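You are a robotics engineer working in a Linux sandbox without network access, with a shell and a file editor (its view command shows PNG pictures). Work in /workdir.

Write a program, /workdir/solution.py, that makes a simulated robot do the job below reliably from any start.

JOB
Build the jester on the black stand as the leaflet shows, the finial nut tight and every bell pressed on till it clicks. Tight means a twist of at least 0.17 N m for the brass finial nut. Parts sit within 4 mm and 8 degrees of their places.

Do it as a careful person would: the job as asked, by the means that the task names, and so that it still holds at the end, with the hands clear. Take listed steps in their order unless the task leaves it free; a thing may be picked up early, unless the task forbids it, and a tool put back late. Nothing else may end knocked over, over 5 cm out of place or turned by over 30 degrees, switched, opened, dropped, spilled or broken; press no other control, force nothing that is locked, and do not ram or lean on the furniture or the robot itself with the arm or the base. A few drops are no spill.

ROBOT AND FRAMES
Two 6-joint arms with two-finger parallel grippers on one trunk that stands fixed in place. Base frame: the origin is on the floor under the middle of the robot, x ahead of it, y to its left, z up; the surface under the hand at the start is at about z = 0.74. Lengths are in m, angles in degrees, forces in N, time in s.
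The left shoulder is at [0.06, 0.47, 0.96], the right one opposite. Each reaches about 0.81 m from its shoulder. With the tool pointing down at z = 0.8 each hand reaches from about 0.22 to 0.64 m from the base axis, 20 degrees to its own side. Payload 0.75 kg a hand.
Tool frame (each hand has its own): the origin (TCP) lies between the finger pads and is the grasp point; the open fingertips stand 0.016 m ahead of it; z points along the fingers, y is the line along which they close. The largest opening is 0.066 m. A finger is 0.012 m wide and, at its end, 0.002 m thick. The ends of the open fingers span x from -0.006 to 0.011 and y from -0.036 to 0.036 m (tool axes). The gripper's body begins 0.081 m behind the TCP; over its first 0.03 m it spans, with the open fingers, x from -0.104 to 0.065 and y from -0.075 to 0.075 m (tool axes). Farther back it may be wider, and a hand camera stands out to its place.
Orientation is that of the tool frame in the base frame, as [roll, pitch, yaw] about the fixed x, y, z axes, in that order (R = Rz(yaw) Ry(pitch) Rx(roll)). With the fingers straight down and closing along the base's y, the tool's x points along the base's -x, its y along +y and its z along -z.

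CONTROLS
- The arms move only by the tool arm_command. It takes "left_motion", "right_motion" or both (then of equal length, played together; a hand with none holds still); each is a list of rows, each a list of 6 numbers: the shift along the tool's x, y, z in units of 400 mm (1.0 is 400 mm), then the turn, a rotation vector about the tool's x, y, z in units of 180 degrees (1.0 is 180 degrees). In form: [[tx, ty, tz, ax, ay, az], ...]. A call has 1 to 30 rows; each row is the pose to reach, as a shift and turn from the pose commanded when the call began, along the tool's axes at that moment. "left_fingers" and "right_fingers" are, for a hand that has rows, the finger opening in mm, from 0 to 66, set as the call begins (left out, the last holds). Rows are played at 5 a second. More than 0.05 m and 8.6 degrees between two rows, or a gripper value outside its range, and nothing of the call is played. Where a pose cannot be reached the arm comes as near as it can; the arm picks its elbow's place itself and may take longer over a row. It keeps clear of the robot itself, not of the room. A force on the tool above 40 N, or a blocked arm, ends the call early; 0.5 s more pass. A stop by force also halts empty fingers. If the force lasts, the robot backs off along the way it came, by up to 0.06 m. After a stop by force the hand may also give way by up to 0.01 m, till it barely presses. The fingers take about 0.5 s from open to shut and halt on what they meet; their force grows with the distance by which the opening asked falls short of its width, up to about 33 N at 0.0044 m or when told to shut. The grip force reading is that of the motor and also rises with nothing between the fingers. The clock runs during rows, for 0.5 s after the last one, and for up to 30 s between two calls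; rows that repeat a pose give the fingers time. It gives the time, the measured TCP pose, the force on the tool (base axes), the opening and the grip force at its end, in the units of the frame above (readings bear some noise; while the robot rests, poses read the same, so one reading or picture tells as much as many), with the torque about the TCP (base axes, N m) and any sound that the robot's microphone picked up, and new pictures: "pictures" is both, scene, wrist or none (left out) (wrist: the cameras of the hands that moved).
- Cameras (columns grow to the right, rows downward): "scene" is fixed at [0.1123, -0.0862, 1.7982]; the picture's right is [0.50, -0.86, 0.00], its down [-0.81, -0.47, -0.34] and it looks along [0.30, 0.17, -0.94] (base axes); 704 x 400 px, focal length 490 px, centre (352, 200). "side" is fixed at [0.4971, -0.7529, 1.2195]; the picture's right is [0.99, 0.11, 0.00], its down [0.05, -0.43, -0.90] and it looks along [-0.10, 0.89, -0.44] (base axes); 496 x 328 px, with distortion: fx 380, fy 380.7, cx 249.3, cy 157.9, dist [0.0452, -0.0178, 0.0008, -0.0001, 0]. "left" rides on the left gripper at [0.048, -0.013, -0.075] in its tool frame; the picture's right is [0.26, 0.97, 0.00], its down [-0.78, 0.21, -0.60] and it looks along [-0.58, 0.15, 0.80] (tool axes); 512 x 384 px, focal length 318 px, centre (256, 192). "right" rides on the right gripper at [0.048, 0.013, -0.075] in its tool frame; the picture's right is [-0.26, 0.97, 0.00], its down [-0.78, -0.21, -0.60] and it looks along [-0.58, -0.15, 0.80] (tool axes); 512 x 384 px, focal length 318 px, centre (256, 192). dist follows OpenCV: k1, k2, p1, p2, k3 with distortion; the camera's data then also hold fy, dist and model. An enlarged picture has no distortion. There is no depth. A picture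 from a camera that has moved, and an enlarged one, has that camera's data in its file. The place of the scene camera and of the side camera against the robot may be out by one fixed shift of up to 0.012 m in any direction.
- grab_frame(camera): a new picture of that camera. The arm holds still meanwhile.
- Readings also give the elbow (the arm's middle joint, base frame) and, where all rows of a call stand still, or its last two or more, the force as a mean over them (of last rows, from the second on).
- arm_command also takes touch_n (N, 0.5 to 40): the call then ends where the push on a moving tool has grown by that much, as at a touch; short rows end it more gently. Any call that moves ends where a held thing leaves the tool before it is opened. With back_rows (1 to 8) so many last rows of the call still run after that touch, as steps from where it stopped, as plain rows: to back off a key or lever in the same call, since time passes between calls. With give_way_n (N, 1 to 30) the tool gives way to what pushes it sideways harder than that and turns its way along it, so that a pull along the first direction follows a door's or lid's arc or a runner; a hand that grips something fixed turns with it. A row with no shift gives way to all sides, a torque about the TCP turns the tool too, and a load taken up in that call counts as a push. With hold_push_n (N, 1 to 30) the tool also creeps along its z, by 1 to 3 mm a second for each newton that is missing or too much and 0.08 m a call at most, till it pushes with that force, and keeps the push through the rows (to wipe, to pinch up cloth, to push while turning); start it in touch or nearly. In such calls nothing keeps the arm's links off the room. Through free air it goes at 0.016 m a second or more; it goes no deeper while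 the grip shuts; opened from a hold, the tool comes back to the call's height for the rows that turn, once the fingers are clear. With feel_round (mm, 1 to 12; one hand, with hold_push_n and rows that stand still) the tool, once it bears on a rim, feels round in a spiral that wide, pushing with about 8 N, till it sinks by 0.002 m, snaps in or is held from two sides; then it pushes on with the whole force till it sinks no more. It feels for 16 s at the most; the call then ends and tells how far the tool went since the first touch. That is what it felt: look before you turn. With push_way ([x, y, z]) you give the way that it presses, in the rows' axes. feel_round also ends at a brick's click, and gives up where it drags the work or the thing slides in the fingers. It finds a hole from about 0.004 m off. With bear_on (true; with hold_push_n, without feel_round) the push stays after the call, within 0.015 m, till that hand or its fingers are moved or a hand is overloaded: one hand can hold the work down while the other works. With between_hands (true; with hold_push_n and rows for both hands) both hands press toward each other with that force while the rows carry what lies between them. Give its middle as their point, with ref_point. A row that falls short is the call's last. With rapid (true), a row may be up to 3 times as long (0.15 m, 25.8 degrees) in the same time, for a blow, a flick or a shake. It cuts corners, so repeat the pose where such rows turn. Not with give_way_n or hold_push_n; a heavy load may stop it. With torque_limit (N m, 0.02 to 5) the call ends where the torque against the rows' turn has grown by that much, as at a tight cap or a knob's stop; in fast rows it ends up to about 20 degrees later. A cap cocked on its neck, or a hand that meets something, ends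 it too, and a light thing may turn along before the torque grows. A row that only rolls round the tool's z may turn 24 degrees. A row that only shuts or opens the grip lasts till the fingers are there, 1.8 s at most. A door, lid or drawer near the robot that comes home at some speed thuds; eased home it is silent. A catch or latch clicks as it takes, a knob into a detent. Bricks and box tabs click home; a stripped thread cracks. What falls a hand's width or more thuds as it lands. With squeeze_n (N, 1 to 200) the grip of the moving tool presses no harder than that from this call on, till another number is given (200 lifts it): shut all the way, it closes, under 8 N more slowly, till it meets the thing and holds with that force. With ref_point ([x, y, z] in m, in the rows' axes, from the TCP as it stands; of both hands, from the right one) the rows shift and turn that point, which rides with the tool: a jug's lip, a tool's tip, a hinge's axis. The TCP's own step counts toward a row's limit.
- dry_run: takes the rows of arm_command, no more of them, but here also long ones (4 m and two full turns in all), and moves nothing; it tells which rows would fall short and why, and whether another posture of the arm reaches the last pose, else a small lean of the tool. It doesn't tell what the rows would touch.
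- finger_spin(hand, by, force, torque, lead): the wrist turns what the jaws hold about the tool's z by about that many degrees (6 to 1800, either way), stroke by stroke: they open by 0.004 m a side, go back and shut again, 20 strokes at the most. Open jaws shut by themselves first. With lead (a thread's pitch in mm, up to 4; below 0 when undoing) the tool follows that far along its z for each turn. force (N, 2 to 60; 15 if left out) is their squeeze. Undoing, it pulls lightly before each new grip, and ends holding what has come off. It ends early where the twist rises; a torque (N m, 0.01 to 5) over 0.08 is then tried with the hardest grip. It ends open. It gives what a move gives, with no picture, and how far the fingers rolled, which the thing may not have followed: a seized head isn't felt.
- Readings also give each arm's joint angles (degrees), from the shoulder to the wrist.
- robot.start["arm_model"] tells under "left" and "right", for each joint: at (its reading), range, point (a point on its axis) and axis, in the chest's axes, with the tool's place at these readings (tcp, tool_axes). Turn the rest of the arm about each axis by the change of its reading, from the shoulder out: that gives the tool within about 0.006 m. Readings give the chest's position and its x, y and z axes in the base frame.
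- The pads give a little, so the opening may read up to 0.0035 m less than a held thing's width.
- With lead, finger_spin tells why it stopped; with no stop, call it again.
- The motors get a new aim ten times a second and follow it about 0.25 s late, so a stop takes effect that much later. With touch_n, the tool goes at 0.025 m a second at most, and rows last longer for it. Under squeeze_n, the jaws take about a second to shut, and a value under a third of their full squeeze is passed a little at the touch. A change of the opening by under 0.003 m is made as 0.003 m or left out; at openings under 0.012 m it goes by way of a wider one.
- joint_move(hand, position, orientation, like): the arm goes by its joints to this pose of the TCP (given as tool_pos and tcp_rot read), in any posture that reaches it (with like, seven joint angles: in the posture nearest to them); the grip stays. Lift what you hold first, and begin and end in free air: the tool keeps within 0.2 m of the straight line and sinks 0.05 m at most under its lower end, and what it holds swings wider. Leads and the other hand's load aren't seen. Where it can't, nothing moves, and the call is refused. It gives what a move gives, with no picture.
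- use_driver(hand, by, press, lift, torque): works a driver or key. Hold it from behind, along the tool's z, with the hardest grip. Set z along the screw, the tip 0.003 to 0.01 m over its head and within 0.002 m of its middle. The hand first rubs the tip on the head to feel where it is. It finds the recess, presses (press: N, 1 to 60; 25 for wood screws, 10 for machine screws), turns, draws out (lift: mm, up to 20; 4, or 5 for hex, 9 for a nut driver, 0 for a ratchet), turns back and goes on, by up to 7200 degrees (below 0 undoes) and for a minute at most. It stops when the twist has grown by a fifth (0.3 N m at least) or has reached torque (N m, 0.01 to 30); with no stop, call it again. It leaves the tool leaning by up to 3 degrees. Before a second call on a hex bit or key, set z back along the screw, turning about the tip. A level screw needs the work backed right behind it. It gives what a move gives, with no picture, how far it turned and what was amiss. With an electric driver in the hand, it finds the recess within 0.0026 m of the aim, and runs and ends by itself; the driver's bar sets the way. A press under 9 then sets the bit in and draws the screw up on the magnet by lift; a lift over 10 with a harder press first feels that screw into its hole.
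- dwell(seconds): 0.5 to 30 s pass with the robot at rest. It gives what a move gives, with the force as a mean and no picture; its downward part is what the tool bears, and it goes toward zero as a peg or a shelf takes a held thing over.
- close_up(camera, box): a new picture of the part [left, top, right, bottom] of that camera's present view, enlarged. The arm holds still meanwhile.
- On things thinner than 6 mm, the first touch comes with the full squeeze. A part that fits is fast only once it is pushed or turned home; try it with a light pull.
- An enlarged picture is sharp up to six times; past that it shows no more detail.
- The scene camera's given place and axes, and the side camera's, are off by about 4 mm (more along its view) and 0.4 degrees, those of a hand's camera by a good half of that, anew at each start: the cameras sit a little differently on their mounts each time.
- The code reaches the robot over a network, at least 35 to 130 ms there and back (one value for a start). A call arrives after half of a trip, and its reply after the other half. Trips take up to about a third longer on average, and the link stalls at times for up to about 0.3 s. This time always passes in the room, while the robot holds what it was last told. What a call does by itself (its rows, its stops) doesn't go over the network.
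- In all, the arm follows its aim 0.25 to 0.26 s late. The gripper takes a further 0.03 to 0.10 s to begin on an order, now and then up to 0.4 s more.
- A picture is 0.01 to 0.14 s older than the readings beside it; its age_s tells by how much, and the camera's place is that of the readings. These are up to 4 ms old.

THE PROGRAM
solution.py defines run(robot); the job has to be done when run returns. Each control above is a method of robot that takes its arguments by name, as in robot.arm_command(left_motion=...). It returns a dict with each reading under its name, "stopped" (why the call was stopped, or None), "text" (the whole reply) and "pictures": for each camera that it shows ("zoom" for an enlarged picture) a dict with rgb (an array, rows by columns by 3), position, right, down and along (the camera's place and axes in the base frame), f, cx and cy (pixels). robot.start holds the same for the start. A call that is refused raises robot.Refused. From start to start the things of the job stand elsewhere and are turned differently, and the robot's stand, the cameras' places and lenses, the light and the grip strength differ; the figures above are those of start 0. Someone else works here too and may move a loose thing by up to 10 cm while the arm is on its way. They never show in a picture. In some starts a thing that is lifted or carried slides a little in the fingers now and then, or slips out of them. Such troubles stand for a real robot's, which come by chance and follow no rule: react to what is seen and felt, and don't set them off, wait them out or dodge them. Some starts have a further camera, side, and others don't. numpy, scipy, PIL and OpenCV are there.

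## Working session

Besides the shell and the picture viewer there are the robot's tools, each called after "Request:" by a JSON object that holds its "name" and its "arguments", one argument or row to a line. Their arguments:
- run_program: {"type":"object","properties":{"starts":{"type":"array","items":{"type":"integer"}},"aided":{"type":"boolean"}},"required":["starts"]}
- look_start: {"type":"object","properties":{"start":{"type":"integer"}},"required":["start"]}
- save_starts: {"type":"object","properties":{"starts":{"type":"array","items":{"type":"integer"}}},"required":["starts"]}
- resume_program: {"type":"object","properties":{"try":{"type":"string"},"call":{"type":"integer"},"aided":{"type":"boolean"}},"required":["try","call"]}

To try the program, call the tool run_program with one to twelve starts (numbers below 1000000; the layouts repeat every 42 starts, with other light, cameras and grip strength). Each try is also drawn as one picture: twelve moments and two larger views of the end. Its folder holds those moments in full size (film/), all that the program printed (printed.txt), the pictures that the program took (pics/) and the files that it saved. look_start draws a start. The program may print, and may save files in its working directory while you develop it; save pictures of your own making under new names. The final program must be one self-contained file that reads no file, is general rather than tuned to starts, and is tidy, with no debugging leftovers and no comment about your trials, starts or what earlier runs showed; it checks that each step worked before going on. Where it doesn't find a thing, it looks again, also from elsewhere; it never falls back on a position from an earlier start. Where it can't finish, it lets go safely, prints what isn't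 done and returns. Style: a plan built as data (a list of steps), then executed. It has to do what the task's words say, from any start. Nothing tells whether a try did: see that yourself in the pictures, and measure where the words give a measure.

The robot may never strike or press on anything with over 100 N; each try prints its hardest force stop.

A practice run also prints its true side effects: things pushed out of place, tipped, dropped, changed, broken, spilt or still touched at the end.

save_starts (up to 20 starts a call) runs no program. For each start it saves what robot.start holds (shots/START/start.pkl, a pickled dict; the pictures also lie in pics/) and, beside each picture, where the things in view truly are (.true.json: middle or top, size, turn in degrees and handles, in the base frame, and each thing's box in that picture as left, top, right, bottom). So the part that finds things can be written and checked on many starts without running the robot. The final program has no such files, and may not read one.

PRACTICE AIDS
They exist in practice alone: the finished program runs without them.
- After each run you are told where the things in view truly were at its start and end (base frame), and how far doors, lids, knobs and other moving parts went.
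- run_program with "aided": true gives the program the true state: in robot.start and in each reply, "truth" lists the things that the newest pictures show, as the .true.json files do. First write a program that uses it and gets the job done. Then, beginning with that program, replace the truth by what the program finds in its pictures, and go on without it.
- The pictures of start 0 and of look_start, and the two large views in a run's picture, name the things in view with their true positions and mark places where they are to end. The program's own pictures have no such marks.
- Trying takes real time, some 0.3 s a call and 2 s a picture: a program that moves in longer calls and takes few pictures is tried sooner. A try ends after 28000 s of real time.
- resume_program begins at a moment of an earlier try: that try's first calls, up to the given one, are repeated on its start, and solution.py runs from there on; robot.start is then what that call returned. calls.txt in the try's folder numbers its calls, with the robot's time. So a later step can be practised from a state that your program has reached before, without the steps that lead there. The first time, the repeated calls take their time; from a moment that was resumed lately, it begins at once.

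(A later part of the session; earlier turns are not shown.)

```bash
cd /workdir && cat src/i_*.py src/j_*.py src/k_*.py
```

```text
# ---------------------------------------------------------------- choosing grasps

LIFT = 0.03
STAND_OFF = 0.045
LEAST_ROOM = 0.6 * MM
DETOUR = 3.


def backed(pose, distance):
    return pose @ shift(-np.multiply.outer(distance, Z))


def spins(count):
    return turn(Z, np.arange(count) * 2 * np.pi / count)


def cheapest(options):
    return min(options, key=lambda option: option[0])


def present_grasp(arm):
    width = np.array([arm.width + 2 * MM])
    return Grasps(inverse(arm.grip)[None], width, np.minimum(width + 7 * MM, FULLY_OPEN), np.zeros(1))


def rough_strain(arm, tools, grace=0.):
    """The strain of a stack of tool poses, quickly reckoned; infinite where the palm would be in the table."""
    strains = np.full(tools.shape[:-2], np.inf)
    lowest = (tools[..., 2, :3] @ PALM.quads[:, 0].T).min(-1) + tools[..., 2, 3]
    wrists = origin(tools) - arm.chain.hand * tools[..., :3, 2] - arm.chain.shoulder
    possible = (lowest > TABLE_Z + 6 * MM) & (norm(wrists, axis=-1) < arm.chain.upper + arm.chain.fore + 0.03)
    if possible.any():
        strains[possible] = strain(arm.chain.joints(tools[possible], rounds=1), grace)
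    return strains


class Holds:
    """How well an arm can hold a thing by each of some grasps, at any of some poses and lifted from there."""

    def __init__(self, bench, arm, thing, grasps, poses, rise):
        self.arm, self.rise, self.room = arm, rise, Room(bench, arm, bench.bodies(thing))
        self.grasps, self.poses = grasps, np.reshape(poses, (-1, 4, 4))
        tools = self.poses[:, None] @ grasps.frame
        self.grace = GRACE * (thing is arm.held)
        self.strains = sum(rough_strain(arm, at, self.grace) / 2 for at in (tools, shift(rise * Z) @ tools))
        self.strains += bench.whims(len(grasps.cost))
        for side in FINGERS:
            n, k = np.nonzero(self.strains < np.inf)
            fingers = tools[n, k] @ shift(side * grasps.opening[k, None] / 2 * Y)
            touching = self.room.room_for(carry(fingers, thinned(FINGERS[side].points, 8 * MM))) < LEAST_ROOM
            self.strains[n[touching], k[touching]] = np.inf
        self.costs = self.strains.min(0)
        self.cramps = {}

    def cramp(self, tool, grasp):
        """The cost of the nearness of other things to the hand; infinite if it would touch them."""
        lifts = shift(np.linspace(0, self.rise, int(self.rise / 0.015) + 2)[:, None] * Z) @ tool
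        q = self.arm.chain.joints(np.r_[backed(tool, np.array([0, 0.01, 0.025, STAND_OFF])), lifts])
        room = self.room.clearance(q[:4], grasp.opening).min() if leeway(q).min() > -self.grace else 0
        if room > LEAST_ROOM:
            room = min(room, self.room.clearance(q[4:], grasp.width).min())
        return 3 * MM / (room + MM) if room > LEAST_ROOM else np.inf

    def best(self, k):
        """The least cost of holding by one grasp, and the pose for it."""
        best = np.inf, None
        for n in np.argsort(self.strains[:, k]):
            if self.strains[n, k] + 0.2 >= best[0]:
                break
            tool = self.poses[n] @ self.grasps.frame[k]
            key = tuple(np.round(tool.ravel(), 4))
            if key not in self.cramps:
                self.cramps[key] = self.cramp(tool, self.grasps[k])
            best = cheapest([best, (self.strains[n, k] + self.cramps[key], self.poses[n])])
        return best


def best_grasp(*holds, patience=300):
    """The cost of the grasp that suits all the holds best, and that grasp."""
    least = holds[0].grasps.cost + sum(hold.costs for hold in holds)
    best = np.inf, None
    for k in np.argsort(least)[:patience]:
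        cost = least[k]
        if cost + 0.3 >= best[0]:
            break
        for hold in holds:
            cost = cost + hold.best(k)[0] - hold.costs[k] if cost < best[0] else np.inf
        best = cheapest([best, (cost, holds[0].grasps[k])])
    return best


class Meeting:
    """How well a thing held by each of some grasps can be passed in the air to the hand that is to seat it."""

    def __init__(self, bench, thing, grasps, puts):
        self.bench, self.thing, self.grasps, self.puts = bench, thing, grasps, puts
        self.taker, self.giver = puts.arm, bench.other(puts.arm)
        self.grace, self.margin = (GRACE, 3 * MM) if self.giver.held else (0, 6 * MM)
        places = lattice([bench.mat[0, 3] - 0.12], [-0.09, 0, 0.07], [MAT_Z + 0.11])
        turns = attitudes(thing.kind, 90) @ shift(-thing.kind.shape.middle)
        self.poses = (shift(places)[:, None] @ turns).reshape(-1, 4, 4)
        self.takes = []
        for k in np.argsort(puts.grasps.cost + puts.costs)[np.unique(np.geomspace(1, 600, 70).astype(int)) - 1]:
            take, cost = puts.grasps[k], puts.best(k)[0]
            if cost < np.inf:
                self.takes.append((cost + take.cost + rough_strain(self.taker, self.poses @ take.frame), take))
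        self.costs = np.full(len(grasps.cost), min((costs.min() for costs, _ in self.takes), default=np.inf) + 2)

    def best(self, k):
        """The least cost for one grasp of the giver's, the thing's pose at the meeting, and the taker's grasp."""
        given = self.grasps.frame[k]
        hand, strains = cKDTree(carry(given, HAND)), rough_strain(self.giver, self.poses @ given, self.grace)
        options = []
        for costs, take in self.takes:
            if norm(carry(given, FINGERTIP) - carry(take.frame, FINGERTIP)) > 9 * MM + self.margin:
                apart = hand.query(carry(take.frame, HAND), distance_upper_bound=0.02)[0].min()
                if apart > self.margin:
                    totals = costs + strains + 8 * MM / apart
                    options += [(totals[n], self.poses[n], take) for n in np.argsort(totals)[:4] if totals[n] < np.inf]
        for cost, pose, take in sorted(options, key=lambda option: option[0])[:12]:
            giving = self.giver.chain.joints(backed(pose @ given, np.array([0, STAND_OFF])))
            taking = self.taker.chain.joints(backed(pose @ take.frame, np.array([0, STAND_OFF])))
            others, offering = self.bench.bodies(self.thing), self.giver.bodies(giving[0])[2:]
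            if (min(leeway(giving).min(), leeway(taking).min()) > -self.grace
                    and self.puts.room.room_for(carry(pose, self.thing.kind.shape.skin)) > 4 * self.margin
                    and Room(self.bench, self.giver, others).clearance(giving, 0.03).min() > 4 * self.margin
                    and Room(self.bench, self.taker, others + offering).clearance(taking, 0.03).min() > 4 * self.margin):
                return cost, pose, take
        return np.inf, None, None


def resting_poses(bench, thing, arms):
    """Sets of poses for setting a thing down where the mat is free and the arms reach it, the best first."""
    shape = thing.kind.shape
    spots = carry(bench.mat, lattice(np.arange(-0.15, 0.151, 0.015), np.arange(-0.39, 0.391, 0.015), [0]))
    taken = cKDTree(np.concatenate([carry(pose, other.skin)[:, :2] for other, pose in bench.bodies(thing)]))
    room = (taken.query(spots[:, :2])[0] - shape.radius) * bench.on_mat(spots, 0.025 + shape.radius / 2)
    costs = 0.05 / np.clip(room, 1e-6, 0.08) + sum((norm(spots - arm.chain.shoulder, axis=1) / 0.6) ** 6 for arm in arms)
    for lifts in ([0, 3 * MM], [0, 3 * MM], [6 * MM, 12 * MM], [12 * MM, 25 * MM]):
        spot = spots[costs.argmin()]
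        costs[norm(spots - spot, axis=1) < 0.05] += 1
        toward = azimuth(arms[-1].chain.shoulder - spot) - azimuth(thing.lay[:3, 2])
        sides = turn(X, np.array([90, -90] if thing.kind in HORNS else [0]) * DEG)
        as_it_lay = [turn(Z, toward + np.arange(-far, far + 1, 15) * DEG) @ frame(rotvec_of(thing.lay)) for far in (30, 90, 180)]
        for turns, lift in itertools.product([np.concatenate(spins(ROUND) @ sides[:, None])] + as_it_lay, lifts):
            low = swing(turns, shape.skin)[..., 2].min(-1) - lift
            yield shift(spot - swing(turns, shape.middle) * [1, 1, 0] - low[:, None] * Z) @ turns


# ---------------------------------------------------------------- looking over the bench

OUTLOOKS = {'left': [(0, 0.2, 0), (-0.04, 0.33, 80), (0.04, 0.3, 155), (-0.05, 0.08, -80), (0.03, 0.25, -155),
                     (0.02, -0.05, 40)],
            'right': [(-0.04, -0.1, 0), (0.12, -0.2, 80), (0.05, -0.3, 155), (-0.05, -0.33, -80),
                      (-0.03, -0.17, -155), (0.12, -0.38, -40)]}


def locate_mat(bench):
    for arm in bench.arms:
        arm.take_aim()
        bench.park(arm)
    shots = [reply['pictures']['scene'] for reply in (bench.robot.start, bench.robot.grab_frame(camera='scene'))]
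    between_arms = lattice(np.arange(0.36, 0.58, 0.01), np.arange(-0.2, 0.3, 0.01), [MAT_Z])
    gain = Picture(shots[1], stated_pose(shots[1])).balance(between_arms)
    bench.mat, share = find_mat([Picture(shot, stated_pose(shot), gain) for shot in shots])
    if share < 0.3:
        raise Setback('the mat is not in sight')


def calibrate(bench, arm):
    """Calibrates an arm on the mat's grid and its camera on its fingers; returns the pictures taken."""
    chain, pictures, postures = arm.chain, [], []
    for x, y, roll in OUTLOOKS[arm.side]:
        bench.overlook(arm, carry(bench.mat, [x, y, 0]), roll * DEG)
        if not pictures:
            places = lattice(np.arange(-0.14, 0.14, 0.005), np.arange(-0.38, 0.38, 0.005), [0])
            arm.gain = arm.gain * bench.shoot(arm).balance(carry(bench.mat, places))
        pictures.append(bench.sight_grid(arm))
        postures.append(arm.q)
    if len(arm.sightings) < 4:
        raise Setback('the %s camera does not make out the grid' % arm.side)
    from_tool = [Picture(picture.data, chain.mount, arm.gain, slack=0.) for picture in pictures]
    fingers = fit(OPEN, np.eye(4), free(2 * MM, 0.25, about=origin(chain.mount)), from_tool)
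    chain.fix_camera(inverse(fingers.pose) @ chain.mount)
    chain.calibrate(arm.sightings)
    for picture, q in zip(pictures, postures):
        picture.pose, picture.hands[:2] = chain.predict(q)[0], arm.bodies(q)[:2]
    bench.park(arm)
    return pictures


def survey(bench):
    locate_mat(bench)
    take_stock(bench, [picture for arm in bench.arms for picture in calibrate(bench, arm)])


def take_stock(bench, pictures):
    """Looks in the pictures for all the things that are not known."""
    search = Search(bench, pictures)
    for number, kind in enumerate(STOCK):
        if len(bench.those(kind)) == STOCK[:number].count(kind):
            search.find(kind)


def look_for(bench, kind):
    """Looks round the place where a kind of thing was last missed, then ever wider, till a loose one is known."""
    missed = [thing.middle for thing in bench.phantoms if thing.kind is kind]
    rounds = [missed[-1] + np.c_[ring_of(0.06, 4), [0] * 4]] if missed else []
    rounds += [carry(bench.mat, lattice(xs, ys, [0])) for xs, ys in
               (([-0.07, 0.12], np.linspace(-0.4, 0.4, 6)), ([-0.1, 0.05, 0.2], np.linspace(-0.52, 0.48, 7)))]
    for points in rounds:
        pictures = []
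        for number, point in enumerate(sorted(points, key=lambda point: point[1])):
            arm = bench.nearest_arm(point)
            bench.make_way_for(arm)
            bench.overlook(arm, np.r_[point[:2], MAT_Z], wrapped(2.2 * number, 5.2))
            pictures.append(bench.sight_grid(arm))
        take_stock(bench, pictures)
        if any(not thing.host for thing in bench.those(kind)):
            return
    raise Setback('no %s is in sight' % kind.name)


def inspect(bench, thing):
    """Finds out from close by just how a loose thing lies; forgets it if it is not there."""
    kind, arm, supposed = thing.kind, bench.nearest_arm(thing.middle), thing.pose
    for _ in range(3):
        before, others = thing.middle, bench.bodies(thing)
        _, pictures = bench.views(arm, thing)
        seen = best_fit(kind, [thing.pose], 4 * MM, 8, pictures, others)
        for _ in range(1 + (kind in HORNS)):
            seen = best_fit(kind, look_alikes(kind, seen.pose), 2.5 * MM, 12, pictures, others)
        if seen.share < 0.25 * kind.clarity:
            break
        thing.pose = seen.pose
        if seen.share > 0.62 * kind.clarity and norm(thing.middle - before) < 6 * MM:
            return
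    thing.pose = supposed
    bench.forget(thing)


# ---------------------------------------------------------------- taking, passing and setting down

PINCH = FINGERTIP - 4 * MM * Z


def close_on(bench, arm, thing, grasp, squeeze=200):
    """Takes a last look at a thing, brings the fingers round it and shuts them."""
    kind = thing.kind
    bench.make_way_for(arm)
    arm.fingers(grasp.opening)
    bench.travel(arm, arm.chain.joints(backed(thing.pose @ grasp.frame, STAND_OFF)))
    bench.sight_grid(arm)
    picture = bench.shoot(arm, thing.middle, kind.shape.radius + 8 * MM)
    metres, degrees = (1.5 * MM, 2.5) if bench.other(arm).held else ([1.5 * MM, 1.5 * MM, 0.3 * MM], [0.7, 0.7, 1.5])
    seen = bench.refit(thing, free(metres, degrees, about=thing.middle - origin(thing.pose)), [picture])
    if seen.share < 0.45 * kind.clarity:
        raise Setback('the %s has moved' % kind.name)
    tool = seen.pose @ grasp.frame
    arm.glide(backed(tool, 0.03))
    arm.settle(backed(tool, 0.02), tool[:3, 2], within=0.6 * MM)
    arm.glide(tool, 3 * MM)
    arm.top_up(tool)
    if norm(carry(arm.pose, FINGERTIP) - carry(tool, FINGERTIP)) > 4 * MM:
        raise Setback('the fingers do not get round the %s' % kind.name)
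    arm.fingers(0, 7, squeeze_n=squeeze)
    if arm.width < 0.8 * grasp.width - 3 * MM:
        raise Setback('the fingers missed the %s' % kind.name)
    grip = inverse(arm.pose) @ seen.pose
    arm.held, arm.grip = thing, shift(-carry(grip @ grasp.frame, PINCH)[1] * Y) @ grip


def check_grip(bench, arm):
    """Sees how the held thing sits in the fingers; returns the picture."""
    thing, kind = arm.held, arm.held.kind
    picture = bench.shoot(arm, thing.middle, min(kind.shape.radius + 12 * MM, 0.055))
    picture.slack = 0.05 * MM

    def refit(rotvec, scale):
        pose = arm.pose @ frame(rotvec, PINCH) @ shift(-PINCH) @ arm.grip
        freedom = free([MM, 0.4 * MM, MM], [2, 3, 2], arm.pose, carry(arm.pose, PINCH) - origin(pose))
        return fit(kind.shape, pose, scale * freedom, [picture], bench.bodies(thing))

    seen = refit(0 * Z, 1)
    if seen.share < 0.9 * kind.clarity:
        turns = lattice([-20, 0, 20], [-40, -20, 0, 20, 40], [-22, 0, 22]) if kind.lean > 90 else np.outer([-12, 0, 12], Y)
        other = max((refit(rotvec * DEG, 3) for rotvec in turns), key=lambda f: f.share * f.length)
        seen = other if other.share > 1.15 * seen.share else seen
    if seen.share < 0.45 * kind.clarity:
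        raise Setback('the %s is not made out in the fingers' % kind.name)
    thing.pose, arm.grip = seen.pose, inverse(arm.pose) @ seen.pose
    return picture


def pick_up(bench, arm, thing, grasp, squeeze=200):
    thing.lay, rise = thing.pose, lift_for(bench, thing)
    close_on(bench, arm, thing, grasp, squeeze)
    arm.slide(rise * Z)
    arm.fingers(0, 2, squeeze_n=200)
    check_grip(bench, arm)


def lift_for(bench, thing):
    """How far a thing has to go straight up to be free."""
    post = carry(bench.those(STAND)[0].pose, POST_TOP * MM * Z) - origin(thing.pose)
    return max(LIFT, post[2] + 0.015) if norm(post[:2]) < 10 * MM else LIFT


def let_go(arm):
    arm.held = None
    arm.fingers(arm.width + 10 * MM)
    arm.glide(backed(arm.pose, STAND_OFF), 4 * MM)


def set_down(bench, arm, next_arm):
    """Sets the held thing down where the arm that takes it next will reach it well."""
    thing = arm.held
    for poses in resting_poses(bench, thing, [arm, next_arm]):
        cost, pose = Holds(bench, arm, thing, present_grasp(arm), poses, LIFT).best(0)
        if cost < np.inf:
            tool = pose @ inverse(arm.grip)
            bench.make_way_for(arm)
            bench.travel(arm, arm.chain.joints(shift(LIFT * Z) @ tool))
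            arm.settle(shift(8 * MM * Z) @ tool, -Z, within=1.5 * MM)
            arm.glide(shift(-1.5 * MM * Z) @ tool, 2 * MM)
            return let_go(arm)
    raise Setback('there is no way to set the %s down' % thing.kind.name)


def hand_over(bench, giver, puts):
    thing, taker = giver.held, puts.arm
    cost, pose, grasp = Meeting(bench, thing, present_grasp(giver), puts).best(0)
    if cost == np.inf:
        raise Setback('the %s cannot be passed on as it is held' % thing.kind.name)
    bench.travel(giver, giver.chain.joints(pose @ inverse(giver.grip)))
    check_grip(bench, giver)
    close_on(bench, taker, thing, grasp)
    let_go(giver)
    check_grip(bench, taker)
    bench.park(giver)


def fetch(bench, thing, seats, rise, sight_seat):
    """Gets a thing into a hand that can seat it, by way of the other hand or the mat if need be; returns that arm."""
    kind = thing.kind
    for _ in range(4):
        inspect(bench, thing)
        picks = {arm: Holds(bench, arm, thing, kind.grasps, thing.pose, lift_for(bench, thing)) for arm in bench.arms}
        puts = {arm: Holds(bench, arm, thing, kind.grasps, seats, rise) for arm in bench.arms}
        put_cost, _, fitter = cheapest((*best_grasp(puts[arm]), arm) for arm in bench.arms)
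        if put_cost == np.inf:
            raise Setback('neither hand can bring the %s to its place' % kind.name)
        ways = [(*best_grasp(picks[arm], puts[arm]), arm, arm) for arm in bench.arms]
        reaches = list(picks.values())
        if kind.makeshifts and cheapest(ways)[0] > DETOUR:
            for arm in bench.arms:
                giver = bench.other(arm)
                if picks[giver].costs.min() < np.inf:
                    meeting = Meeting(bench, thing, kind.grasps, puts[arm])
                    ways.append((*best_grasp(picks[giver], meeting, patience=50), giver, arm))
            reaches += [Holds(bench, arm, thing, kind.makeshifts, thing.pose, LIFT) for arm in bench.arms]
        cost, grasp, picker, arm = cheapest(ways)
        pick_cost, relay_grasp, relay_arm = cheapest((*best_grasp(holds), holds.arm) for holds in reaches)
        if cost < pick_cost + put_cost + DETOUR:
            sight_seat(arm)
            pick_up(bench, picker, thing, grasp)
            if picker is not arm:
                hand_over(bench, picker, puts[arm])
            return arm
        if pick_cost == np.inf:
            raise Setback('neither hand can get hold of the %s' % kind.name)
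        pick_up(bench, relay_arm, thing, relay_grasp, 12)
        set_down(bench, relay_arm, fitter)
    raise Setback('the %s does not come to lie handily' % kind.name)
```

```bash
cd /workdir && cat src/l_*.py src/m_*.py src/n_*.py
```

```text
# ---------------------------------------------------------------- fitting things on

def tip_of(kind):
    """The point of a thing that meets its host first."""
    return -TENON * MM * Z * (kind in HORNS)


class Guide:
    """Moves a held thing along the vertical through its seat; heights count from there."""

    def __init__(self, bench, arm, host, seat):
        self.bench, self.arm, self.host, self.seat = bench, arm, host, host.pose @ seat
        self.tip = tip_of(arm.held.kind)
        self.offset, self.spin = np.zeros(3), 0.

    @property
    def point(self):
        return carry(self.arm.grip, self.tip)

    @property
    def miss(self):
        return carry(self.arm.pose, self.point) - carry(self.seat, self.tip)

    @property
    def height(self):
        return self.miss[2]

    def tool(self, height):
        return shift(self.offset + height * Z) @ self.seat @ turn(Z, self.spin) @ inverse(self.arm.grip)

    def press(self, force):
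        self.arm.exert(self.arm.chain.joints(self.tool(self.height)), self.point, np.outer([-force] * 3, Z))

    def sink(self, height, stride, forces):
        """Goes down stride by stride, pressing where the thing hangs back; False if it is held up."""
        goal = self.height
        while goal > height:
            goal = max(height, min(goal, self.height) - stride)
            self.arm.glide(self.tool(goal), max(2 * MM, stride / 5))
            if self.height > goal + 2.5 * MM:
                for force in forces:
                    self.press(force)
                    if self.height < goal + 1.4 * MM:
                        break
                else:
                    return False
        return True

    def lift(self, entry):
        self.arm.glide(self.tool(entry + 9 * MM), 3 * MM)
        check_grip(self.bench, self.arm)

    def enter(self, entry):
        """Gets the thing started: where it lands on the rim, it is lifted and tried at the next likeliest place."""
        places = lattice(*[np.arange(-4, 4.1, 0.25) * MM] * 2, [0])
        belief, drift = np.exp(-dot(places, places) / (2 * (1.3 * MM) ** 2)), np.zeros(3)
        for peck in range(12):
            self.offset = places[belief.argmax()] - drift
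            self.arm.settle(self.tool(entry + 2.5 * MM), -Z, self.point)
            if self.sink(max(0, entry - 22 * MM), 8 * MM if entry < 8 * MM else 5 * MM, (6, 11)):
                return
            belief *= 1 - 0.9 * np.exp(-(norm((places - self.miss)[:, :2], axis=1) / (1.1 * MM)) ** 4)
            drift += 0.5 * (self.miss * [1, 1, 0] - self.offset - drift)
            if self.height < entry - 5 * MM:
                self.spin = (-1) ** peck * 4 * DEG
            self.lift(entry)
        raise Setback('the %s does not go on' % self.arm.held.kind.name)


def slide_home(guide, entry):
    guide.enter(entry)
    if not guide.sink(0, 15 * MM, (6, 12, 18, 25)):
        raise Setback('the %s jams' % guide.arm.held.kind.name)
    for force in (6, 12):
        guide.press(force)


def press_bell(guide, hardest):
    """Presses ever harder, toward the host's own seat and tipping along with it; tells whether the bell clicked."""
    arm, start = guide.arm, guide.arm.pose
    pinch = carry(start, PINCH)
    lever = pinch - origin(guide.host.pose)
    way = -Z - 0.5 * unit(lever)[2] * unit(lever * [1, 1, 0])
    for force, rocking in [(force, 0) for force in range(7, hardest + 1, 3)] + [(hardest - 2, 4)]:
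        moved = carry(arm.pose, PINCH) - pinch
        tool = frame(np.cross(lever, moved) / dot(lever, lever), pinch + moved * Z) @ shift(-pinch) @ start
        sideways = np.r_[ring_of(rocking, 8 if rocking else 1), np.zeros((2, 2))] @ [X, Y]
        arm.exert(arm.chain.joints(tool), PINCH, force * way + sideways)
        if re.search('snap|click', arm.heard):
            return True
    return False


def click_on(guide, entry):
    guide.arm.heard = ''
    for hardest in (19, 25, 28):
        guide.enter(entry)
        if press_bell(guide, hardest):
            return
        guide.arm.ease()
        guide.lift(entry)
    raise Setback('the %s does not click' % guide.arm.held.kind.name)


def follow_host(bench, host, pictures):
    """Notes where whole pictures show a built thing; tells whether they do."""
    tilt = 0 if host.kind is STAND else 2
    freedom = free([2.5 * MM, 2.5 * MM, tilt * MM], [tilt, tilt, 2 * tilt], about=host.middle - origin(host.pose))
    seen = bench.refit(host, freedom, pictures)
    if seen.share > 0.45 * host.kind.clarity:
        bench.move(host, seen.pose)
    return seen.share > 0.45 * host.kind.clarity


def follow_stand(bench, pictures):
    """Finds the stand with all that is on it in whole pictures, going out from where it was."""
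    stand = bench.those(STAND)[0]
    before, steps = stand.pose, np.arange(-8, 9) * 13 * MM
    base = next((ruff for ruff in bench.those(RUFF) if ruff.host), stand)
    for step in sorted(lattice(steps, steps, [0]), key=norm):
        bench.move(stand, shift(step) @ before)
        for _ in range(2):
            seen = bench.refit(base, free([4 * MM, 4 * MM, 0], [0, 0, 6 * (base is not stand)]), pictures)
            bench.move(stand, seen.pose @ inverse(base.pose) @ stand.pose)
        if seen.share > 0.5 * base.kind.clarity:
            return
    bench.move(stand, before)


def sight_host(bench, arm, host, mouth):
    """Measures where a built thing is, above all round its point that is to take the next one."""
    kind = host.kind
    for _ in range(2):
        point = carry(host.pose, mouth)
        whole, close = bench.views(arm, host, 42, point, 0.03 if kind is STAND else 0.022)
        if not follow_host(bench, host, whole):
            follow_stand(bench, whole)
        elif norm(carry(host.pose, mouth) - point) < 8 * MM:
            break
    freedom = free([1.2 * MM, 1.2 * MM, 0.7 * MM], [0, 0, 6 * (kind is STAND)])
    starts = host.pose @ turn(Z, np.arange(-45, 45, 15) * DEG) if kind is STAND else [host.pose]
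    seen = max((fit(kind.shape, pose, freedom, close, bench.bodies(host)) for pose in starts), key=lambda f: f.length)
    if seen.share < 0.4 * kind.clarity:
        raise Setback('the %s is not where it was' % kind.name)
    bench.move(host, seen.pose)


def check_host(bench, arm, host, mouth):
    """A last look from over the seat, past the held thing."""
    picture = bench.shoot(arm) if host.kind is STAND else bench.shoot(arm, carry(host.pose, mouth), 0.022)
    picture.slack = 0.05 * MM
    seen = bench.refit(host, free([MM, MM, 0.5 * MM], 0), [picture])
    if seen.share > 0.5 * host.kind.clarity and host.kind is not STAND:
        bench.move(host, seen.pose)
    elif seen.share < 0.25 * host.kind.clarity and seen.length > 0.05 * seen.share:
        raise Setback('the %s has moved' % host.kind.name)


def is_seated(bench, arm, thing, host, seat):
    """Looks whether a thing is on its seat; notes its pose if it is near."""
    thing.pose = host.pose @ seat
    whole, close = bench.views(arm, thing, 45)
    follow_host(bench, host, whole)
    thing.pose = seat = host.pose @ seat
    seen = bench.refit(thing, free([1.5 * MM, 1.5 * MM, 3 * MM], 3, about=thing.middle - origin(seat)), close)
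    off = gap(seat, seen.pose) * np.r_[[1] * 5, thing.kind.symmetry != ROUND]
    thing.pose = seen.pose
    return seen.share > 0.45 * thing.kind.clarity and norm(off[:3]) < 3.5 * MM and norm(off[3:]) < 10 * DEG


# ---------------------------------------------------------------- the nut

LEAD = 1 * MM / (2 * np.pi)
TIGHT, AMPLY_TIGHT = 0.19, 0.25
TURNING_GRASPS = round_grasps(25, 9.5, 4.5, [0])


class Turner:
    """Turns the nut about the post's axis in strokes, the hand leaning if it cannot stand upright there."""

    def __init__(self, bench, arm):
        self.bench, self.arm = bench, arm
        (self.stand,), (self.crown,), (self.nut,) = map(bench.those, (STAND, CROWN, NUT))
        room, angles, options = Room(bench, arm, bench.bodies(self.nut)), np.arange(0, -720, -7.5) * DEG, []
        for grasp in TURNING_GRASPS:
            lean = abs(grasp.frame[0, 2])
            self.grasp = shift(-grasp.frame[0, 3] * (lean < 0.01) * X) @ grasp.frame
            q = self.joints(angles)
            costs = np.where((leeway(q) > 4 * DEG) & (room.clearance(q, grasp.opening) > MM), strain(q), np.inf)
            for count in (25, 19, 14, 10, 7):
                means = np.lib.stride_tricks.sliding_window_view(costs, count).mean(1)
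                options.append((0.5 * means.min() + 4 * lean + 30 / count, self.grasp, angles[means.argmin():][:count]))
        self.cost, self.grasp, self.angles = cheapest(options)

    def tools(self, angles, heights=0.):
        return shift(origin(self.nut.pose) + np.multiply.outer(heights, Z)) @ turn(Z, angles) @ self.grasp

    def joints(self, angles, heights=0.):
        return self.arm.chain.joints(self.tools(angles, heights))

    def look(self):
        """Sees where the crown is now; returns the nut's height over it."""
        bench, crown, nut = self.bench, self.crown, self.nut
        picture = bench.shoot(self.arm, origin(nut.pose), 0.036)
        seen = bench.refit(crown, free([1.2 * MM, 1.2 * MM, 0], 0), [picture])
        if seen.share < 0.45 * CROWN.clarity:
            raise Setback('the crown is not where it was')
        bench.move(self.stand, seen.pose @ inverse(crown.pose) @ self.stand.pose)
        nut.pose = shift(np.r_[crown.pose[:2, 3], nut.pose[2, 3]])
        nut.pose = bench.refit(nut, free([0, 0, 0.6 * MM], 0), [picture]).pose
        return nut.pose[2, 3] - crown.pose[2, 3] - CROWN_HOLE[2] * MM

    def grip(self, squeeze):
        """Takes hold of the nut at the start of a stroke; returns how far it still has to go down."""
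        height = self.look()
        self.arm.settle(self.tools(self.angles[0]), -Z, within=0.6 * MM)
        self.arm.fingers(0, 6, squeeze_n=squeeze)
        if self.arm.width < 18 * MM:
            raise Setback('the fingers missed the nut')
        return height

    def twist(self, angle):
        """The twist that the motors bear, their friction included."""
        return -self.arm.wrench @ gap(*self.arm.chain.tool(self.joints(angle - np.array([0, DEG])), true=False)) / DEG

    def turn(self, angles):
        self.arm.play(self.arm.led(self.joints(np.r_[angles, angles[-1]])))
        return self.twist(angles[-1])

    def wrench(self, angle):
        """Turns on to an angle, bearing down so that the stand does not turn along."""
        q = self.joints(angle)
        self.arm.forward = (self.joints(angle - DEG, -0.2 * MM) > q).astype(int)
        self.arm.exert(q, PINCH, np.outer([-6] * 2, Z))
        return self.twist(angle)

    def turn_back(self, angles):
        arm = self.arm
        arm.play([arm.aim] * 3, TURNING_GRASPS.opening[0], squeeze_n=200)
        arm.learn(arm.goal)
        arm.play(arm.led(self.joints(angles[::-1], MM)))
        arm.take_aim()

    def run_down(self):
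        """Turns with a light grip until the fingers slip on the seated nut; returns the twist of free turning."""
        descent = LEAD * np.ptp(self.angles)
        twists, to_go = [], np.inf
        while to_go > -0.3 * MM:
            height = self.grip(7)
            to_go = (min(height, to_go) if height < 0.8 * MM else height) - descent
            twists.append(self.turn(self.angles[:1] - 4 * DEG))
            self.turn(self.angles[1:])
            self.turn_back(self.angles)
            if len(twists) * descent > 10 * MM:
                raise Setback('the nut does not go down')
        return np.median(twists)

    def tighten(self, free_twist):
        """Turns with the hardest grip until the twist is ample or the fingers slip."""
        for _ in range(4):
            self.grip(200)
            twists, reached = [0, 0], 0
            for angle in np.arange(*self.angles[[0, 6]], -1.5 * DEG):
                twists.append(self.wrench(angle) - free_twist)
                reached = max(reached, np.median(twists[-3:]) * (self.angles[0] - angle > 15 * DEG))
                if reached > AMPLY_TIGHT:
                    break
            self.arm.ease()
            if reached > TIGHT:
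                return print('The nut is tight with %.2f N m' % reached)
            self.turn_back(self.angles[:7])
        raise Setback('the nut does not get tight')


def screw_tight(bench, place, crown):
    turner = min((Turner(bench, arm) for arm in bench.arms), key=lambda turner: turner.cost)
    if turner.cost == np.inf:
        raise Setback('neither hand has room to turn the nut')
    arm = turner.arm
    sight_host(bench, arm, crown, origin(place.seat))
    tool = turner.tools(turner.angles[0])
    bench.travel(arm, arm.chain.joints(backed(tool, STAND_OFF)), TURNING_GRASPS.opening[0])
    arm.glide(backed(tool, 3 * MM))
    turner.tighten(turner.run_down())
    let_go(arm)
    follow_stand(bench, bench.views(arm, bench.those(RUFF)[0])[0])


# ---------------------------------------------------------------- the plan

@dataclass
class Place:
    """A seat for a kind of thing in its host's frame; entry: the height over it at which the two first meet."""
    kind: Kind
    host: Kind
    seat: np.ndarray
    entry: float
    fasten: object = slide_home


@dataclass
class Step:
    words: str
    action: object
    places: list


def on_post(kind, height):
    return [Place(kind, STAND, shift(height * MM * Z), (POST_TOP - height) * MM)]


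def loose(bench, kind, place):
    """A loose thing of a kind: the one that is at the place already, or else the handiest."""
    if bench.misses(kind):
        look_for(bench, kind)
    return min((thing for thing in bench.those(kind) if not thing.host), key=lambda thing: (
        norm(origin(thing.pose) - place) > 0.015,
        thing.tries + norm(thing.middle - bench.nearest_arm(thing.middle).chain.shoulder)))


def measure_stand(bench):
    """Finds out how the square post is turned."""
    stand = loose(bench, STAND, origin(bench.mat))
    try:
        sight_host(bench, bench.nearest_arm(stand.middle), stand, 0.14 * Z)
    except Setback:
        bench.forget(stand)


def bring(bench, thing, place, host):
    """Brings a thing over its place; returns the guide for the way down."""
    rise, mouth = place.entry + 0.016, carry(place.seat, tip_of(thing.kind) + place.entry * Z)
    turns = place.seat @ spins(max(thing.kind.symmetry, STAND.symmetry * (place.host is STAND)))
    arm = fetch(bench, thing, host.pose @ turns, rise, lambda arm: sight_host(bench, arm, host, mouth))
    cost, seat = Holds(bench, arm, thing, present_grasp(arm), host.pose @ turns, rise).best(0)
    if cost == np.inf:
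        raise Setback('the %s cannot be seated as it is held' % thing.kind.name)
    bench.travel(arm, arm.chain.joints(shift(rise * Z) @ seat @ inverse(arm.grip)))
    check_grip(bench, arm)
    seat = inverse(host.pose) @ seat
    check_host(bench, arm, host, mouth)
    return Guide(bench, arm, host, seat)


def fell_into_place(bench, place, host):
    """Looks whether a thing that was lost over its place is there; tells whether that leaves nothing to do."""
    seat = origin(host.pose @ place.seat)
    lost = [thing for thing in bench.phantoms if thing.kind is place.kind and norm((origin(thing.pose) - seat)[:2]) < 0.04]
    if lost and bench.misses(place.kind) and is_seated(bench, bench.nearest_arm(seat), lost[-1], host, place.seat):
        bench.phantoms.remove(lost[-1])
        bench.things.append(Thing(place.kind, lost[-1].pose, None if place.fasten is click_on else host))
        return place.fasten is not click_on
    return False


def fit_one(bench, place, host):
    """Fetches one thing, fastens it in its place and makes sure that it is there."""
    if fell_into_place(bench, place, host):
        return
    thing = loose(bench, place.kind, origin(host.pose @ place.seat))
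    thing.tries += 1
    guide = bring(bench, thing, place, host)
    place.fasten(guide, place.entry)
    guide.arm.ease()
    let_go(guide.arm)
    if thing.kind is HEAD:
        host.pose = guide.seat @ inverse(place.seat)
    thing.pose = host.pose @ place.seat
    if place.fasten is not click_on and not is_seated(bench, guide.arm, thing, host, place.seat):
        raise Setback('the %s is not in its place' % thing.kind.name)
    thing.host = host


PLAN = [
    Step('put the ruff on the post', fit_one, on_post(RUFF, 38)),
    Step('press the silver bells on the ruff', fit_one,
         [Place(SILVER_BELL, RUFF, shift(at * MM), PIN_LENGTH * MM, click_on) for at in RUFF_PINS]),
    Step('put the frill on the post', fit_one, on_post(FRILL, 54)),
    Step('put the head on the post', fit_one, on_post(HEAD, 67)),
    Step('put the crown on the post', fit_one, on_post(CROWN, 123)),
    Step('set the nut on the thread', fit_one, [Place(NUT, CROWN, shift(28 * MM * Z), 5 * MM)]),
    Step('screw the nut tight', screw_tight, [Place(NUT, CROWN, shift(22 * MM * Z), 6 * MM)]),
    Step('stand the horns in the crown', fit_one,
         [Place(kind, CROWN, spin @ shift(CROWN_HOLE * MM), TENON * MM) for kind, spin in zip(HORNS * 2, spins(4))]),
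    Step('press the gold bells on the horns', fit_one,
         [Place(GOLD_BELL, horn, shift(HORN_PIN * MM), PIN_LENGTH * MM, click_on) for horn in HORNS]),
]


def free_hands(bench):
    """After a setback: backs off, and sets down what is still held."""
    for arm in sorted(bench.arms, key=lambda arm: bool(arm.held)):
        arm.fingers(0 if arm.held else None)
        if arm.held and arm.width < 3 * MM:
            thing, arm.held = arm.held, None
            bench.forget(thing)
        if arm.held:
            arm.glide(shift(lift_for(bench, arm.held) * Z) @ arm.pose)
            with contextlib.suppress(Setback):
                check_grip(bench, arm)
            set_down(bench, arm, bench.other(arm))
        elif Room(bench, arm).clearance(arm.q, arm.width) < 0.012:
            let_go(arm)
        arm.take_aim()


def persist(bench, action, *arguments, tries=7):
    """Does something, starting afresh after each setback; tells whether it got done."""
    for bench.setbacks in range(tries):
        try:
            action(bench, *arguments)
            return True
        except (Setback, bench.robot.Refused) as setback:
            print('Setback:', setback)
        for _ in range(3):
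            try:
                free_hands(bench)
                break
            except (Setback, bench.robot.Refused) as setback:
                print('Setback:', setback)
    return False


def carry_out(bench, step):
    """Fills a step's places, the farthest first, as the nearer things would be in the way."""
    shoulder = bench.nearest_arm(bench.those(STAND)[0].middle).chain.shoulder
    jobs = [(place, host) for place in step.places for host in bench.those(place.host)]
    jobs.sort(key=lambda job: -norm(origin(job[1].pose @ job[0].seat) - shoulder))
    return all(persist(bench, step.action, *job) for job in jobs)


def run(robot):
    bench, to_do = Bench(robot), list(PLAN)
    if persist(bench, survey, tries=2) and persist(bench, measure_stand):
        while to_do and carry_out(bench, to_do[0]):
            print('Done:', to_do.pop(0).words)
    for arm in bench.arms:
        persist(bench, Bench.park, arm, tries=2)
    for step in to_do:
        print('Not done:', step.words)
```

```bash
cd /workdir && cat b.sh exp/trace.py exp/o.py ed.py lib.py sum.sh lg.sh
```

```text
cd /workdir; cat src/?_*.py exp/dev0.py "$@" > solution.py && python3 -c "import ast;ast.parse(open('solution.py').read())"
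import sys
_R=[None]; _t0=time.time(); STOP=None; PROFILE=False; RESUMES={}; SHOW=True
_print0=print
def print(*a): _print0('%4d'%_R[0].n,*a)
def _v(x): return '['+' '.join('%.1f'%v for v in x)+']'
def _name(shape): return ([k.name for k in STOCK if k.shape is shape]+['?'])[0]
_fit=fit
def fit(shape,pose,freedom,pictures,others=(),rounds=3):
    f=_fit(shape,pose,freedom,pictures,others,rounds); fr=sys._getframe(1); who=fr.f_code.co_name
    if who=='refit': who=fr.f_back.f_code.co_name
    if who=='<genexpr>' and fr.f_back.f_code.co_name=='sight_host': _sh.append((f,pose,pictures,others))
    if who in ('close_on','sight_host','is_seated','follow_host','check_host') or who.startswith('see_'):
        print('  ',who,_name(shape),'%.2f'%f.share,_v(gap(pose,f.pose)/U6),'#%d'%_k[0])
        if SHOW: show(who+' '+_name(shape),pictures,[(shape,f.pose)],others)
    return f
_sh=[]; _sight=sight_host
def sight_host(B,a,h,m):
    _sh.clear(); p0=h.pose
    try: _sight(B,a,h,m)
    finally:
        if _sh: f,p,pics,o=max(_sh,key=lambda x:x[0].length); print('   sight',h.kind.name,'%.2f'%f.share,_v(gap(p0,f.pose)/U6),'#%d'%_k[0]); show('sight',pics,[(h.kind.shape,f.pose)],o)
_views=Bench.views
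def views(s,*a,**k): r=list(_views(s,*a,**k)); s_last[:]=r; return r
s_last=[]; Bench.views=views
_inspect=inspect
def inspect(B,t):
    m=t.middle
    try: _inspect(B,t)
    finally:
      if s_last:
        f=_fit(*t.body,free(.1*MM,0),s_last[1],B.bodies(t),1); print('   inspect',t.kind.name,'%.2f'%f.share,_v(t.middle/MM),'moved %.1f tilt %.0f'%(norm(m-t.middle)/MM,np.arccos(min(1,t.pose[2,2]))/DEG),'#%d'%_k[0]); show('inspect',s_last[1],[t.body],B.bodies(t))
_cg=check_grip
def check_grip(B,a):
    g=a.grip; t=a.held; sh=B.shoot; ps=[]
    B.shoot=lambda *x: ps.append(sh(*x)) or ps[-1]
    try: return _cg(B,a)
    finally:
        del B.shoot; f=_fit(t.kind.shape,a.pose@a.grip,free(.1*MM,0),ps,B.bodies(t),1); d=shift(-PINCH)@a.grip@inverse(g)@shift(PINCH)
        print('   grip %.2f'%f.share,_v(gap(np.eye(4),d)/U6),'w %.1f'%(a.width/MM),'#%d'%_k[0]); show('grip',ps,[(t.kind.shape,a.pose@a.grip)],B.bodies(t))
_co=close_on
def close_on(B,a,t,g,*x):
    T=t.pose@g.frame; print('  take',a.side,t.kind.name,'cost %.1f w %.0f/%.0f lean %.0f tilt %.0f'%(g.cost,g.width/MM,g.opening/MM,np.arccos(-T[2,2])/DEG,np.arcsin(abs(T[2,1]))/DEG),_v(carry(g.frame,PINCH)/MM))
    _co(B,a,t,g,*x); print('   shut w %.1f'%(a.width/MM),_v((carry(a.grip@g.frame,FINGERTIP)-FINGERTIP)/MM))
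_sink=Guide.sink
def sink(s,h,*a):
    m=s.miss; r=_sink(s,h,*a); print('   sink',_v(m/MM),'->',_v(s.miss/MM),r,'F',_v(s.arm.force),'lean %.0f'%(np.arccos(-s.arm.pose[2,2])/DEG)); return r
Guide.sink=sink
_press=Guide.press
def press(s,F): _press(s,F); print('    press',F,_v(s.miss/MM),'F',_v(s.arm.force))
Guide.press=press
def _wrap(name):
    f=globals()[name]
    def g(*a,**k): print(' ',name); return f(*a,**k)
    globals()[name]=g
for _n in ('set_down','hand_over','look_for','free_hands'): _wrap(_n)
_af=open('arms.txt','w'); _note=Arm.note
def note(s,r):
    _note(s,r)
    if _R[0] and hasattr(s,'aim'): _af.write('%d %s q %s tip %s F %s w %.1f\n'%(_R[0].n,s.side[0],'['+' '.join('%.2f'%v for v in s.q/DEG)+']',_v(carry(s.pose,FINGERTIP)/MM),_v(s.force),s.width/MM)); _af.flush()
Arm.note=note
_play=Arm.play
def play(s,*a,**k):
    _play(s,*a,**k); _af.write('      %s goal-q %s tipgoal %s\n'%(sys._getframe(1).f_code.co_name,'['+' '.join('%.2f'%v for v in (s.goal-s.q)/DEG)+']',_v(carry(s.chain.tool(s.goal),FINGERTIP)/MM)))
Arm.play=play
class Halt(Exception): pass
MAXSET=99; _fh=free_hands; _ns=[0]
def free_hands(B):
    _ns[0]+=1
    _save(B,B.robot,'setback')
    if _ns[0]>MAXSET: raise Halt
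    _fh(B)
_fo=fit_one
def fit_one(B,place,host):
    if any(t.host and t.kind is place.kind and norm(origin(t.pose-host.pose@place.seat))<.01 for t in B.things): return
    if STOP and place.kind.name.endswith(STOP): raise Halt
    print('FIT',place.kind.name,'t %.0f real %.0f'%(B.arms[0].reply['t'],time.time()-_t0)); _fo(B,place,host); B.arms[0].fingers(None,1); save(B,B.robot,place.kind.name)
_st=screw_tight
def screw_tight(B,place,host):
    if not getattr(B,'tight',0): print('SCREW t %.0f real %.0f'%(B.arms[0].reply['t'],time.time()-_t0)); _st(B,place,host); B.tight=1; B.arms[0].fingers(None,1); save(B,B.robot,'tight')
for _s in PLAN: _s.action=globals()[_s.action.__name__]
_tt=Turner.turn; _tw=[]
def _turn(s,a):
    r=_tt(s,a)
    if len(a)>1: print('   stroke %.0f lean %.0f h %.2f tw %.2f %.2f'%(np.ptp(s.angles)/DEG,np.arcsin(s.grasp[0,2])/DEG,(s.nut.pose[2,3]-s.crown.pose[2,3])/MM-22,_tw[-1],r),_v(gap(s.tools(a[-1]),s.arm.pose)[:3]/MM),_v(origin(s.nut.pose)/MM)); _tw.clear()
    else: _tw.append(r)
    return r
Turner.turn=_turn
_tw0=Turner.wrench
def _wr(s,a): r=_tw0(s,a); _tw.append(r); return r
Turner.wrench=_wr
_tg=Turner.tighten
def _tighten(s,f):
    try: _tg(s,f)
    finally: print('   twists over %.2f:'%f,' '.join('%.0f'%(100*(t-f)) for t in _tw))
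Turner.tighten=_tighten
_ex=Arm.exert
def _exert(s,q,p,F):
    m=carry(s.pose,PINCH); _ex(s,q,p,F)
    if sys._getframe(1).f_code.co_name not in ('press','wrench'): print('    push',_v(F[0]),_v((carry(s.pose,PINCH)-m)/MM),'F',_v(s.force))
Arm.exert=_exert
_sv,_ms,_run,_Bench=survey,measure_stand,run,Bench
def survey(B):
    if not B.things: _sv(B); print('found',len(B.things))
def measure_stand(B):
    if not getattr(B,'measured',0): _ms(B); B.measured=1; B.arms[0].fingers(None,1); save(B,B.robot,'stand')
def resumed(robot):
    import glob
    t=robot.start['t']; n=os.getcwd().split('_start')[-1]
    dt,f=min((abs(float(open(f).read())-t),f[:-2]) for f in glob.glob(f'/workdir/runs/*_start{n}/ck_*.pkl.t'))
    print('RESUME',f,dt); assert dt<3
    globals()['RESUME']=f; return restore(robot)
_save=save
def save(B,robot,name): _save(B,robot,name); open(f'ck_{robot.n:04d}.pkl.t','w').write(str(B.arms[0].reply['t']))
def run(robot):
    robot=_R[0]=Spy(robot)
    if robot.start['t']>0:
        B=resumed(robot); Bench.__init__=lambda s,r: s.__dict__.update({'setbacks':0,'dice':np.random.default_rng(0),**B.__dict__})
    import cProfile,pstats; pr=cProfile.Profile(time.process_time)
    if PROFILE: pr.enable()
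    try: _run(robot)
    except Halt: pass
    except Exception: print(traceback.format_exc()); raise
    print('END real %.0f cpu %.0f'%(time.time()-_t0,time.process_time()))
    if PROFILE: pr.disable(); pr.dump_stats('prof')
MAXSET=10
def sub(f,a,b):
    import glob
    f=glob.glob(f'/workdir/src/{f}_*.py')[0] if len(f)==1 else f
    s=open(f).read(); assert s.count(a)==1,(f,a,s.count(a)); open(f,'w').write(s.replace(a,b))
import glob,pickle,sys,time,os
for _f in sorted(glob.glob('/workdir/src/?_*.py')): exec(compile(open(_f).read(),_f,'exec'))
from mont import mont
from plot import panel
from PIL import Image
np.set_printoptions(linewidth=200,suppress=True,precision=2)
def load(f): return pickle.load(open(f,'rb'))
def readpose(r,h): return frame(Rotation.from_euler('xyz',r[h+'_tcp_rot'],degrees=True).as_rotvec(),r[h+'_tool_pos'])
def overlay(pic,bodies,others=(),scale=1,gain=1.):
    im=np.clip(pic.rgb*gain,0,255).astype(np.uint8).copy()
    if scale!=1: im=cv2.resize(im,None,fx=scale,fy=scale,interpolation=cv2.INTER_CUBIC)
    for i,(sh,po) in enumerate(bodies):
        e=Edges(pic,sh,po,list(others)+[b for j,b in enumerate(bodies) if j!=i],1.2*MM)
        b,m=e.pulls(np.zeros(len(e.uv)),0.25*MM)
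        for (u,v),w in zip(e.uv,b):
            cv2.circle(im,(int(((u+.5)*scale-.5)*16),int(((v+.5)*scale-.5)*16)),14,(0,255,0) if w>.3 else (255,0,255),-1,cv2.LINE_AA,4)
    return im
def fmt(T): return np.r_[origin(T)/MM,Rotation.from_matrix(T[:3,:3]).as_euler('xyz',degrees=True)]
def sub(f,a,b):
    s=open(f).read(); assert a in s,(f,a); open(f,'w').write(s.replace(a,b))
class Dummy: pass
def ck(f):
    robot=Dummy()
    class U(pickle.Unpickler):
        def persistent_load(s,k): return robot if k=='robot' else globals()[k]
    obj,robot.start,robot.n=U(open(glob.glob(f)[0],'rb')).load(); return obj
def survey_data(n):
    B,out,ds=ck(f'/workdir/runs/017_start{n}/ck_*'); pics=[]
    for side,q,q2,d in out:
        a=B.arms[side=='right']; a.q=q; B.other(a).q=q2
        p=Picture(d,a.pose@a.chain.lens,a.gain); p.hands=a.bodies()[:2]+B.other(a).bodies(); pics.append(p)
    return B,pics
STARTS=[0,1,2,4,7,9,10,12,14,16,17]
def view_data(n):
    B,out=ck(sorted(glob.glob(f'/workdir/runs/018_start{n}/ck_*'))[-1]); res=[]
    for i,g,ps in out:
        for p in ps: p.rgb=(p.data['rgb']*g).astype(np.float32)
        res.append((B.things[i],ps[:2],ps[2:]))
    return B,res
VS=[1,2,7,9,12,16,19]
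import json
def run_pics(B,run,lo,hi):
    out=[]
    for f in sorted(glob.glob(f'/workdir/runs/{run}/pics/*_*.png')):
        b=os.path.basename(f)[:-4]; k,side=int(b.split('_')[0]),b.split('_')[1]
        if lo<=k<=hi and side in ('left','right'):
            d=json.load(open(f[:-4]+'.json')); d['rgb']=np.array(Image.open(f).convert('RGB')); a=B.arms[side=='right']
            q=a.chain.read_joints(stated_pose(d)@inverse(a.chain.mount)); p=Picture(d,a.chain.predict(q)[0],a.gain); p.hands=a.bodies(q,.066)[:2]+B.other(a).bodies(); p.k=k; out.append(p)
    return out
def pic_file(run,call):
    L=[l.split() for l in open(f'/workdir/runs/{run}/calls.txt')]; ks=[int(l[0]) for l in L if l[3] in('grab_frame','close_up')]
    fs=sorted(glob.glob(f'/workdir/runs/{run}/pics/*.png'),key=lambda f:int(os.path.basename(f).split('_')[0]))
    return fs[ks.index(call)-len(ks)]
def pic_at(B,a,run,call):
    f=pic_file(run,call); d=json.load(open(f[:-4]+'.json')); d['rgb']=np.array(Image.open(f).convert('RGB'))
    a.q=a.chain.read_joints(stated_pose(d)@inverse(a.chain.mount)); p=Picture(d,a.pose@a.chain.lens,a.gain); p.hands=a.bodies()[:2]; return p
for d in "$@"; do echo "== $d"; grep "Setb\|END\|Trace\|Error\|Not done\|tight with\|thud\|crack\|left the" $d/log.txt | cut -c1-130; done
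awk -v a=$2 -v b=$3 '$1>=a && $1<=b' /workdir/runs/$1/${4:-log}.txt | cut -c1-${5:-135}
```

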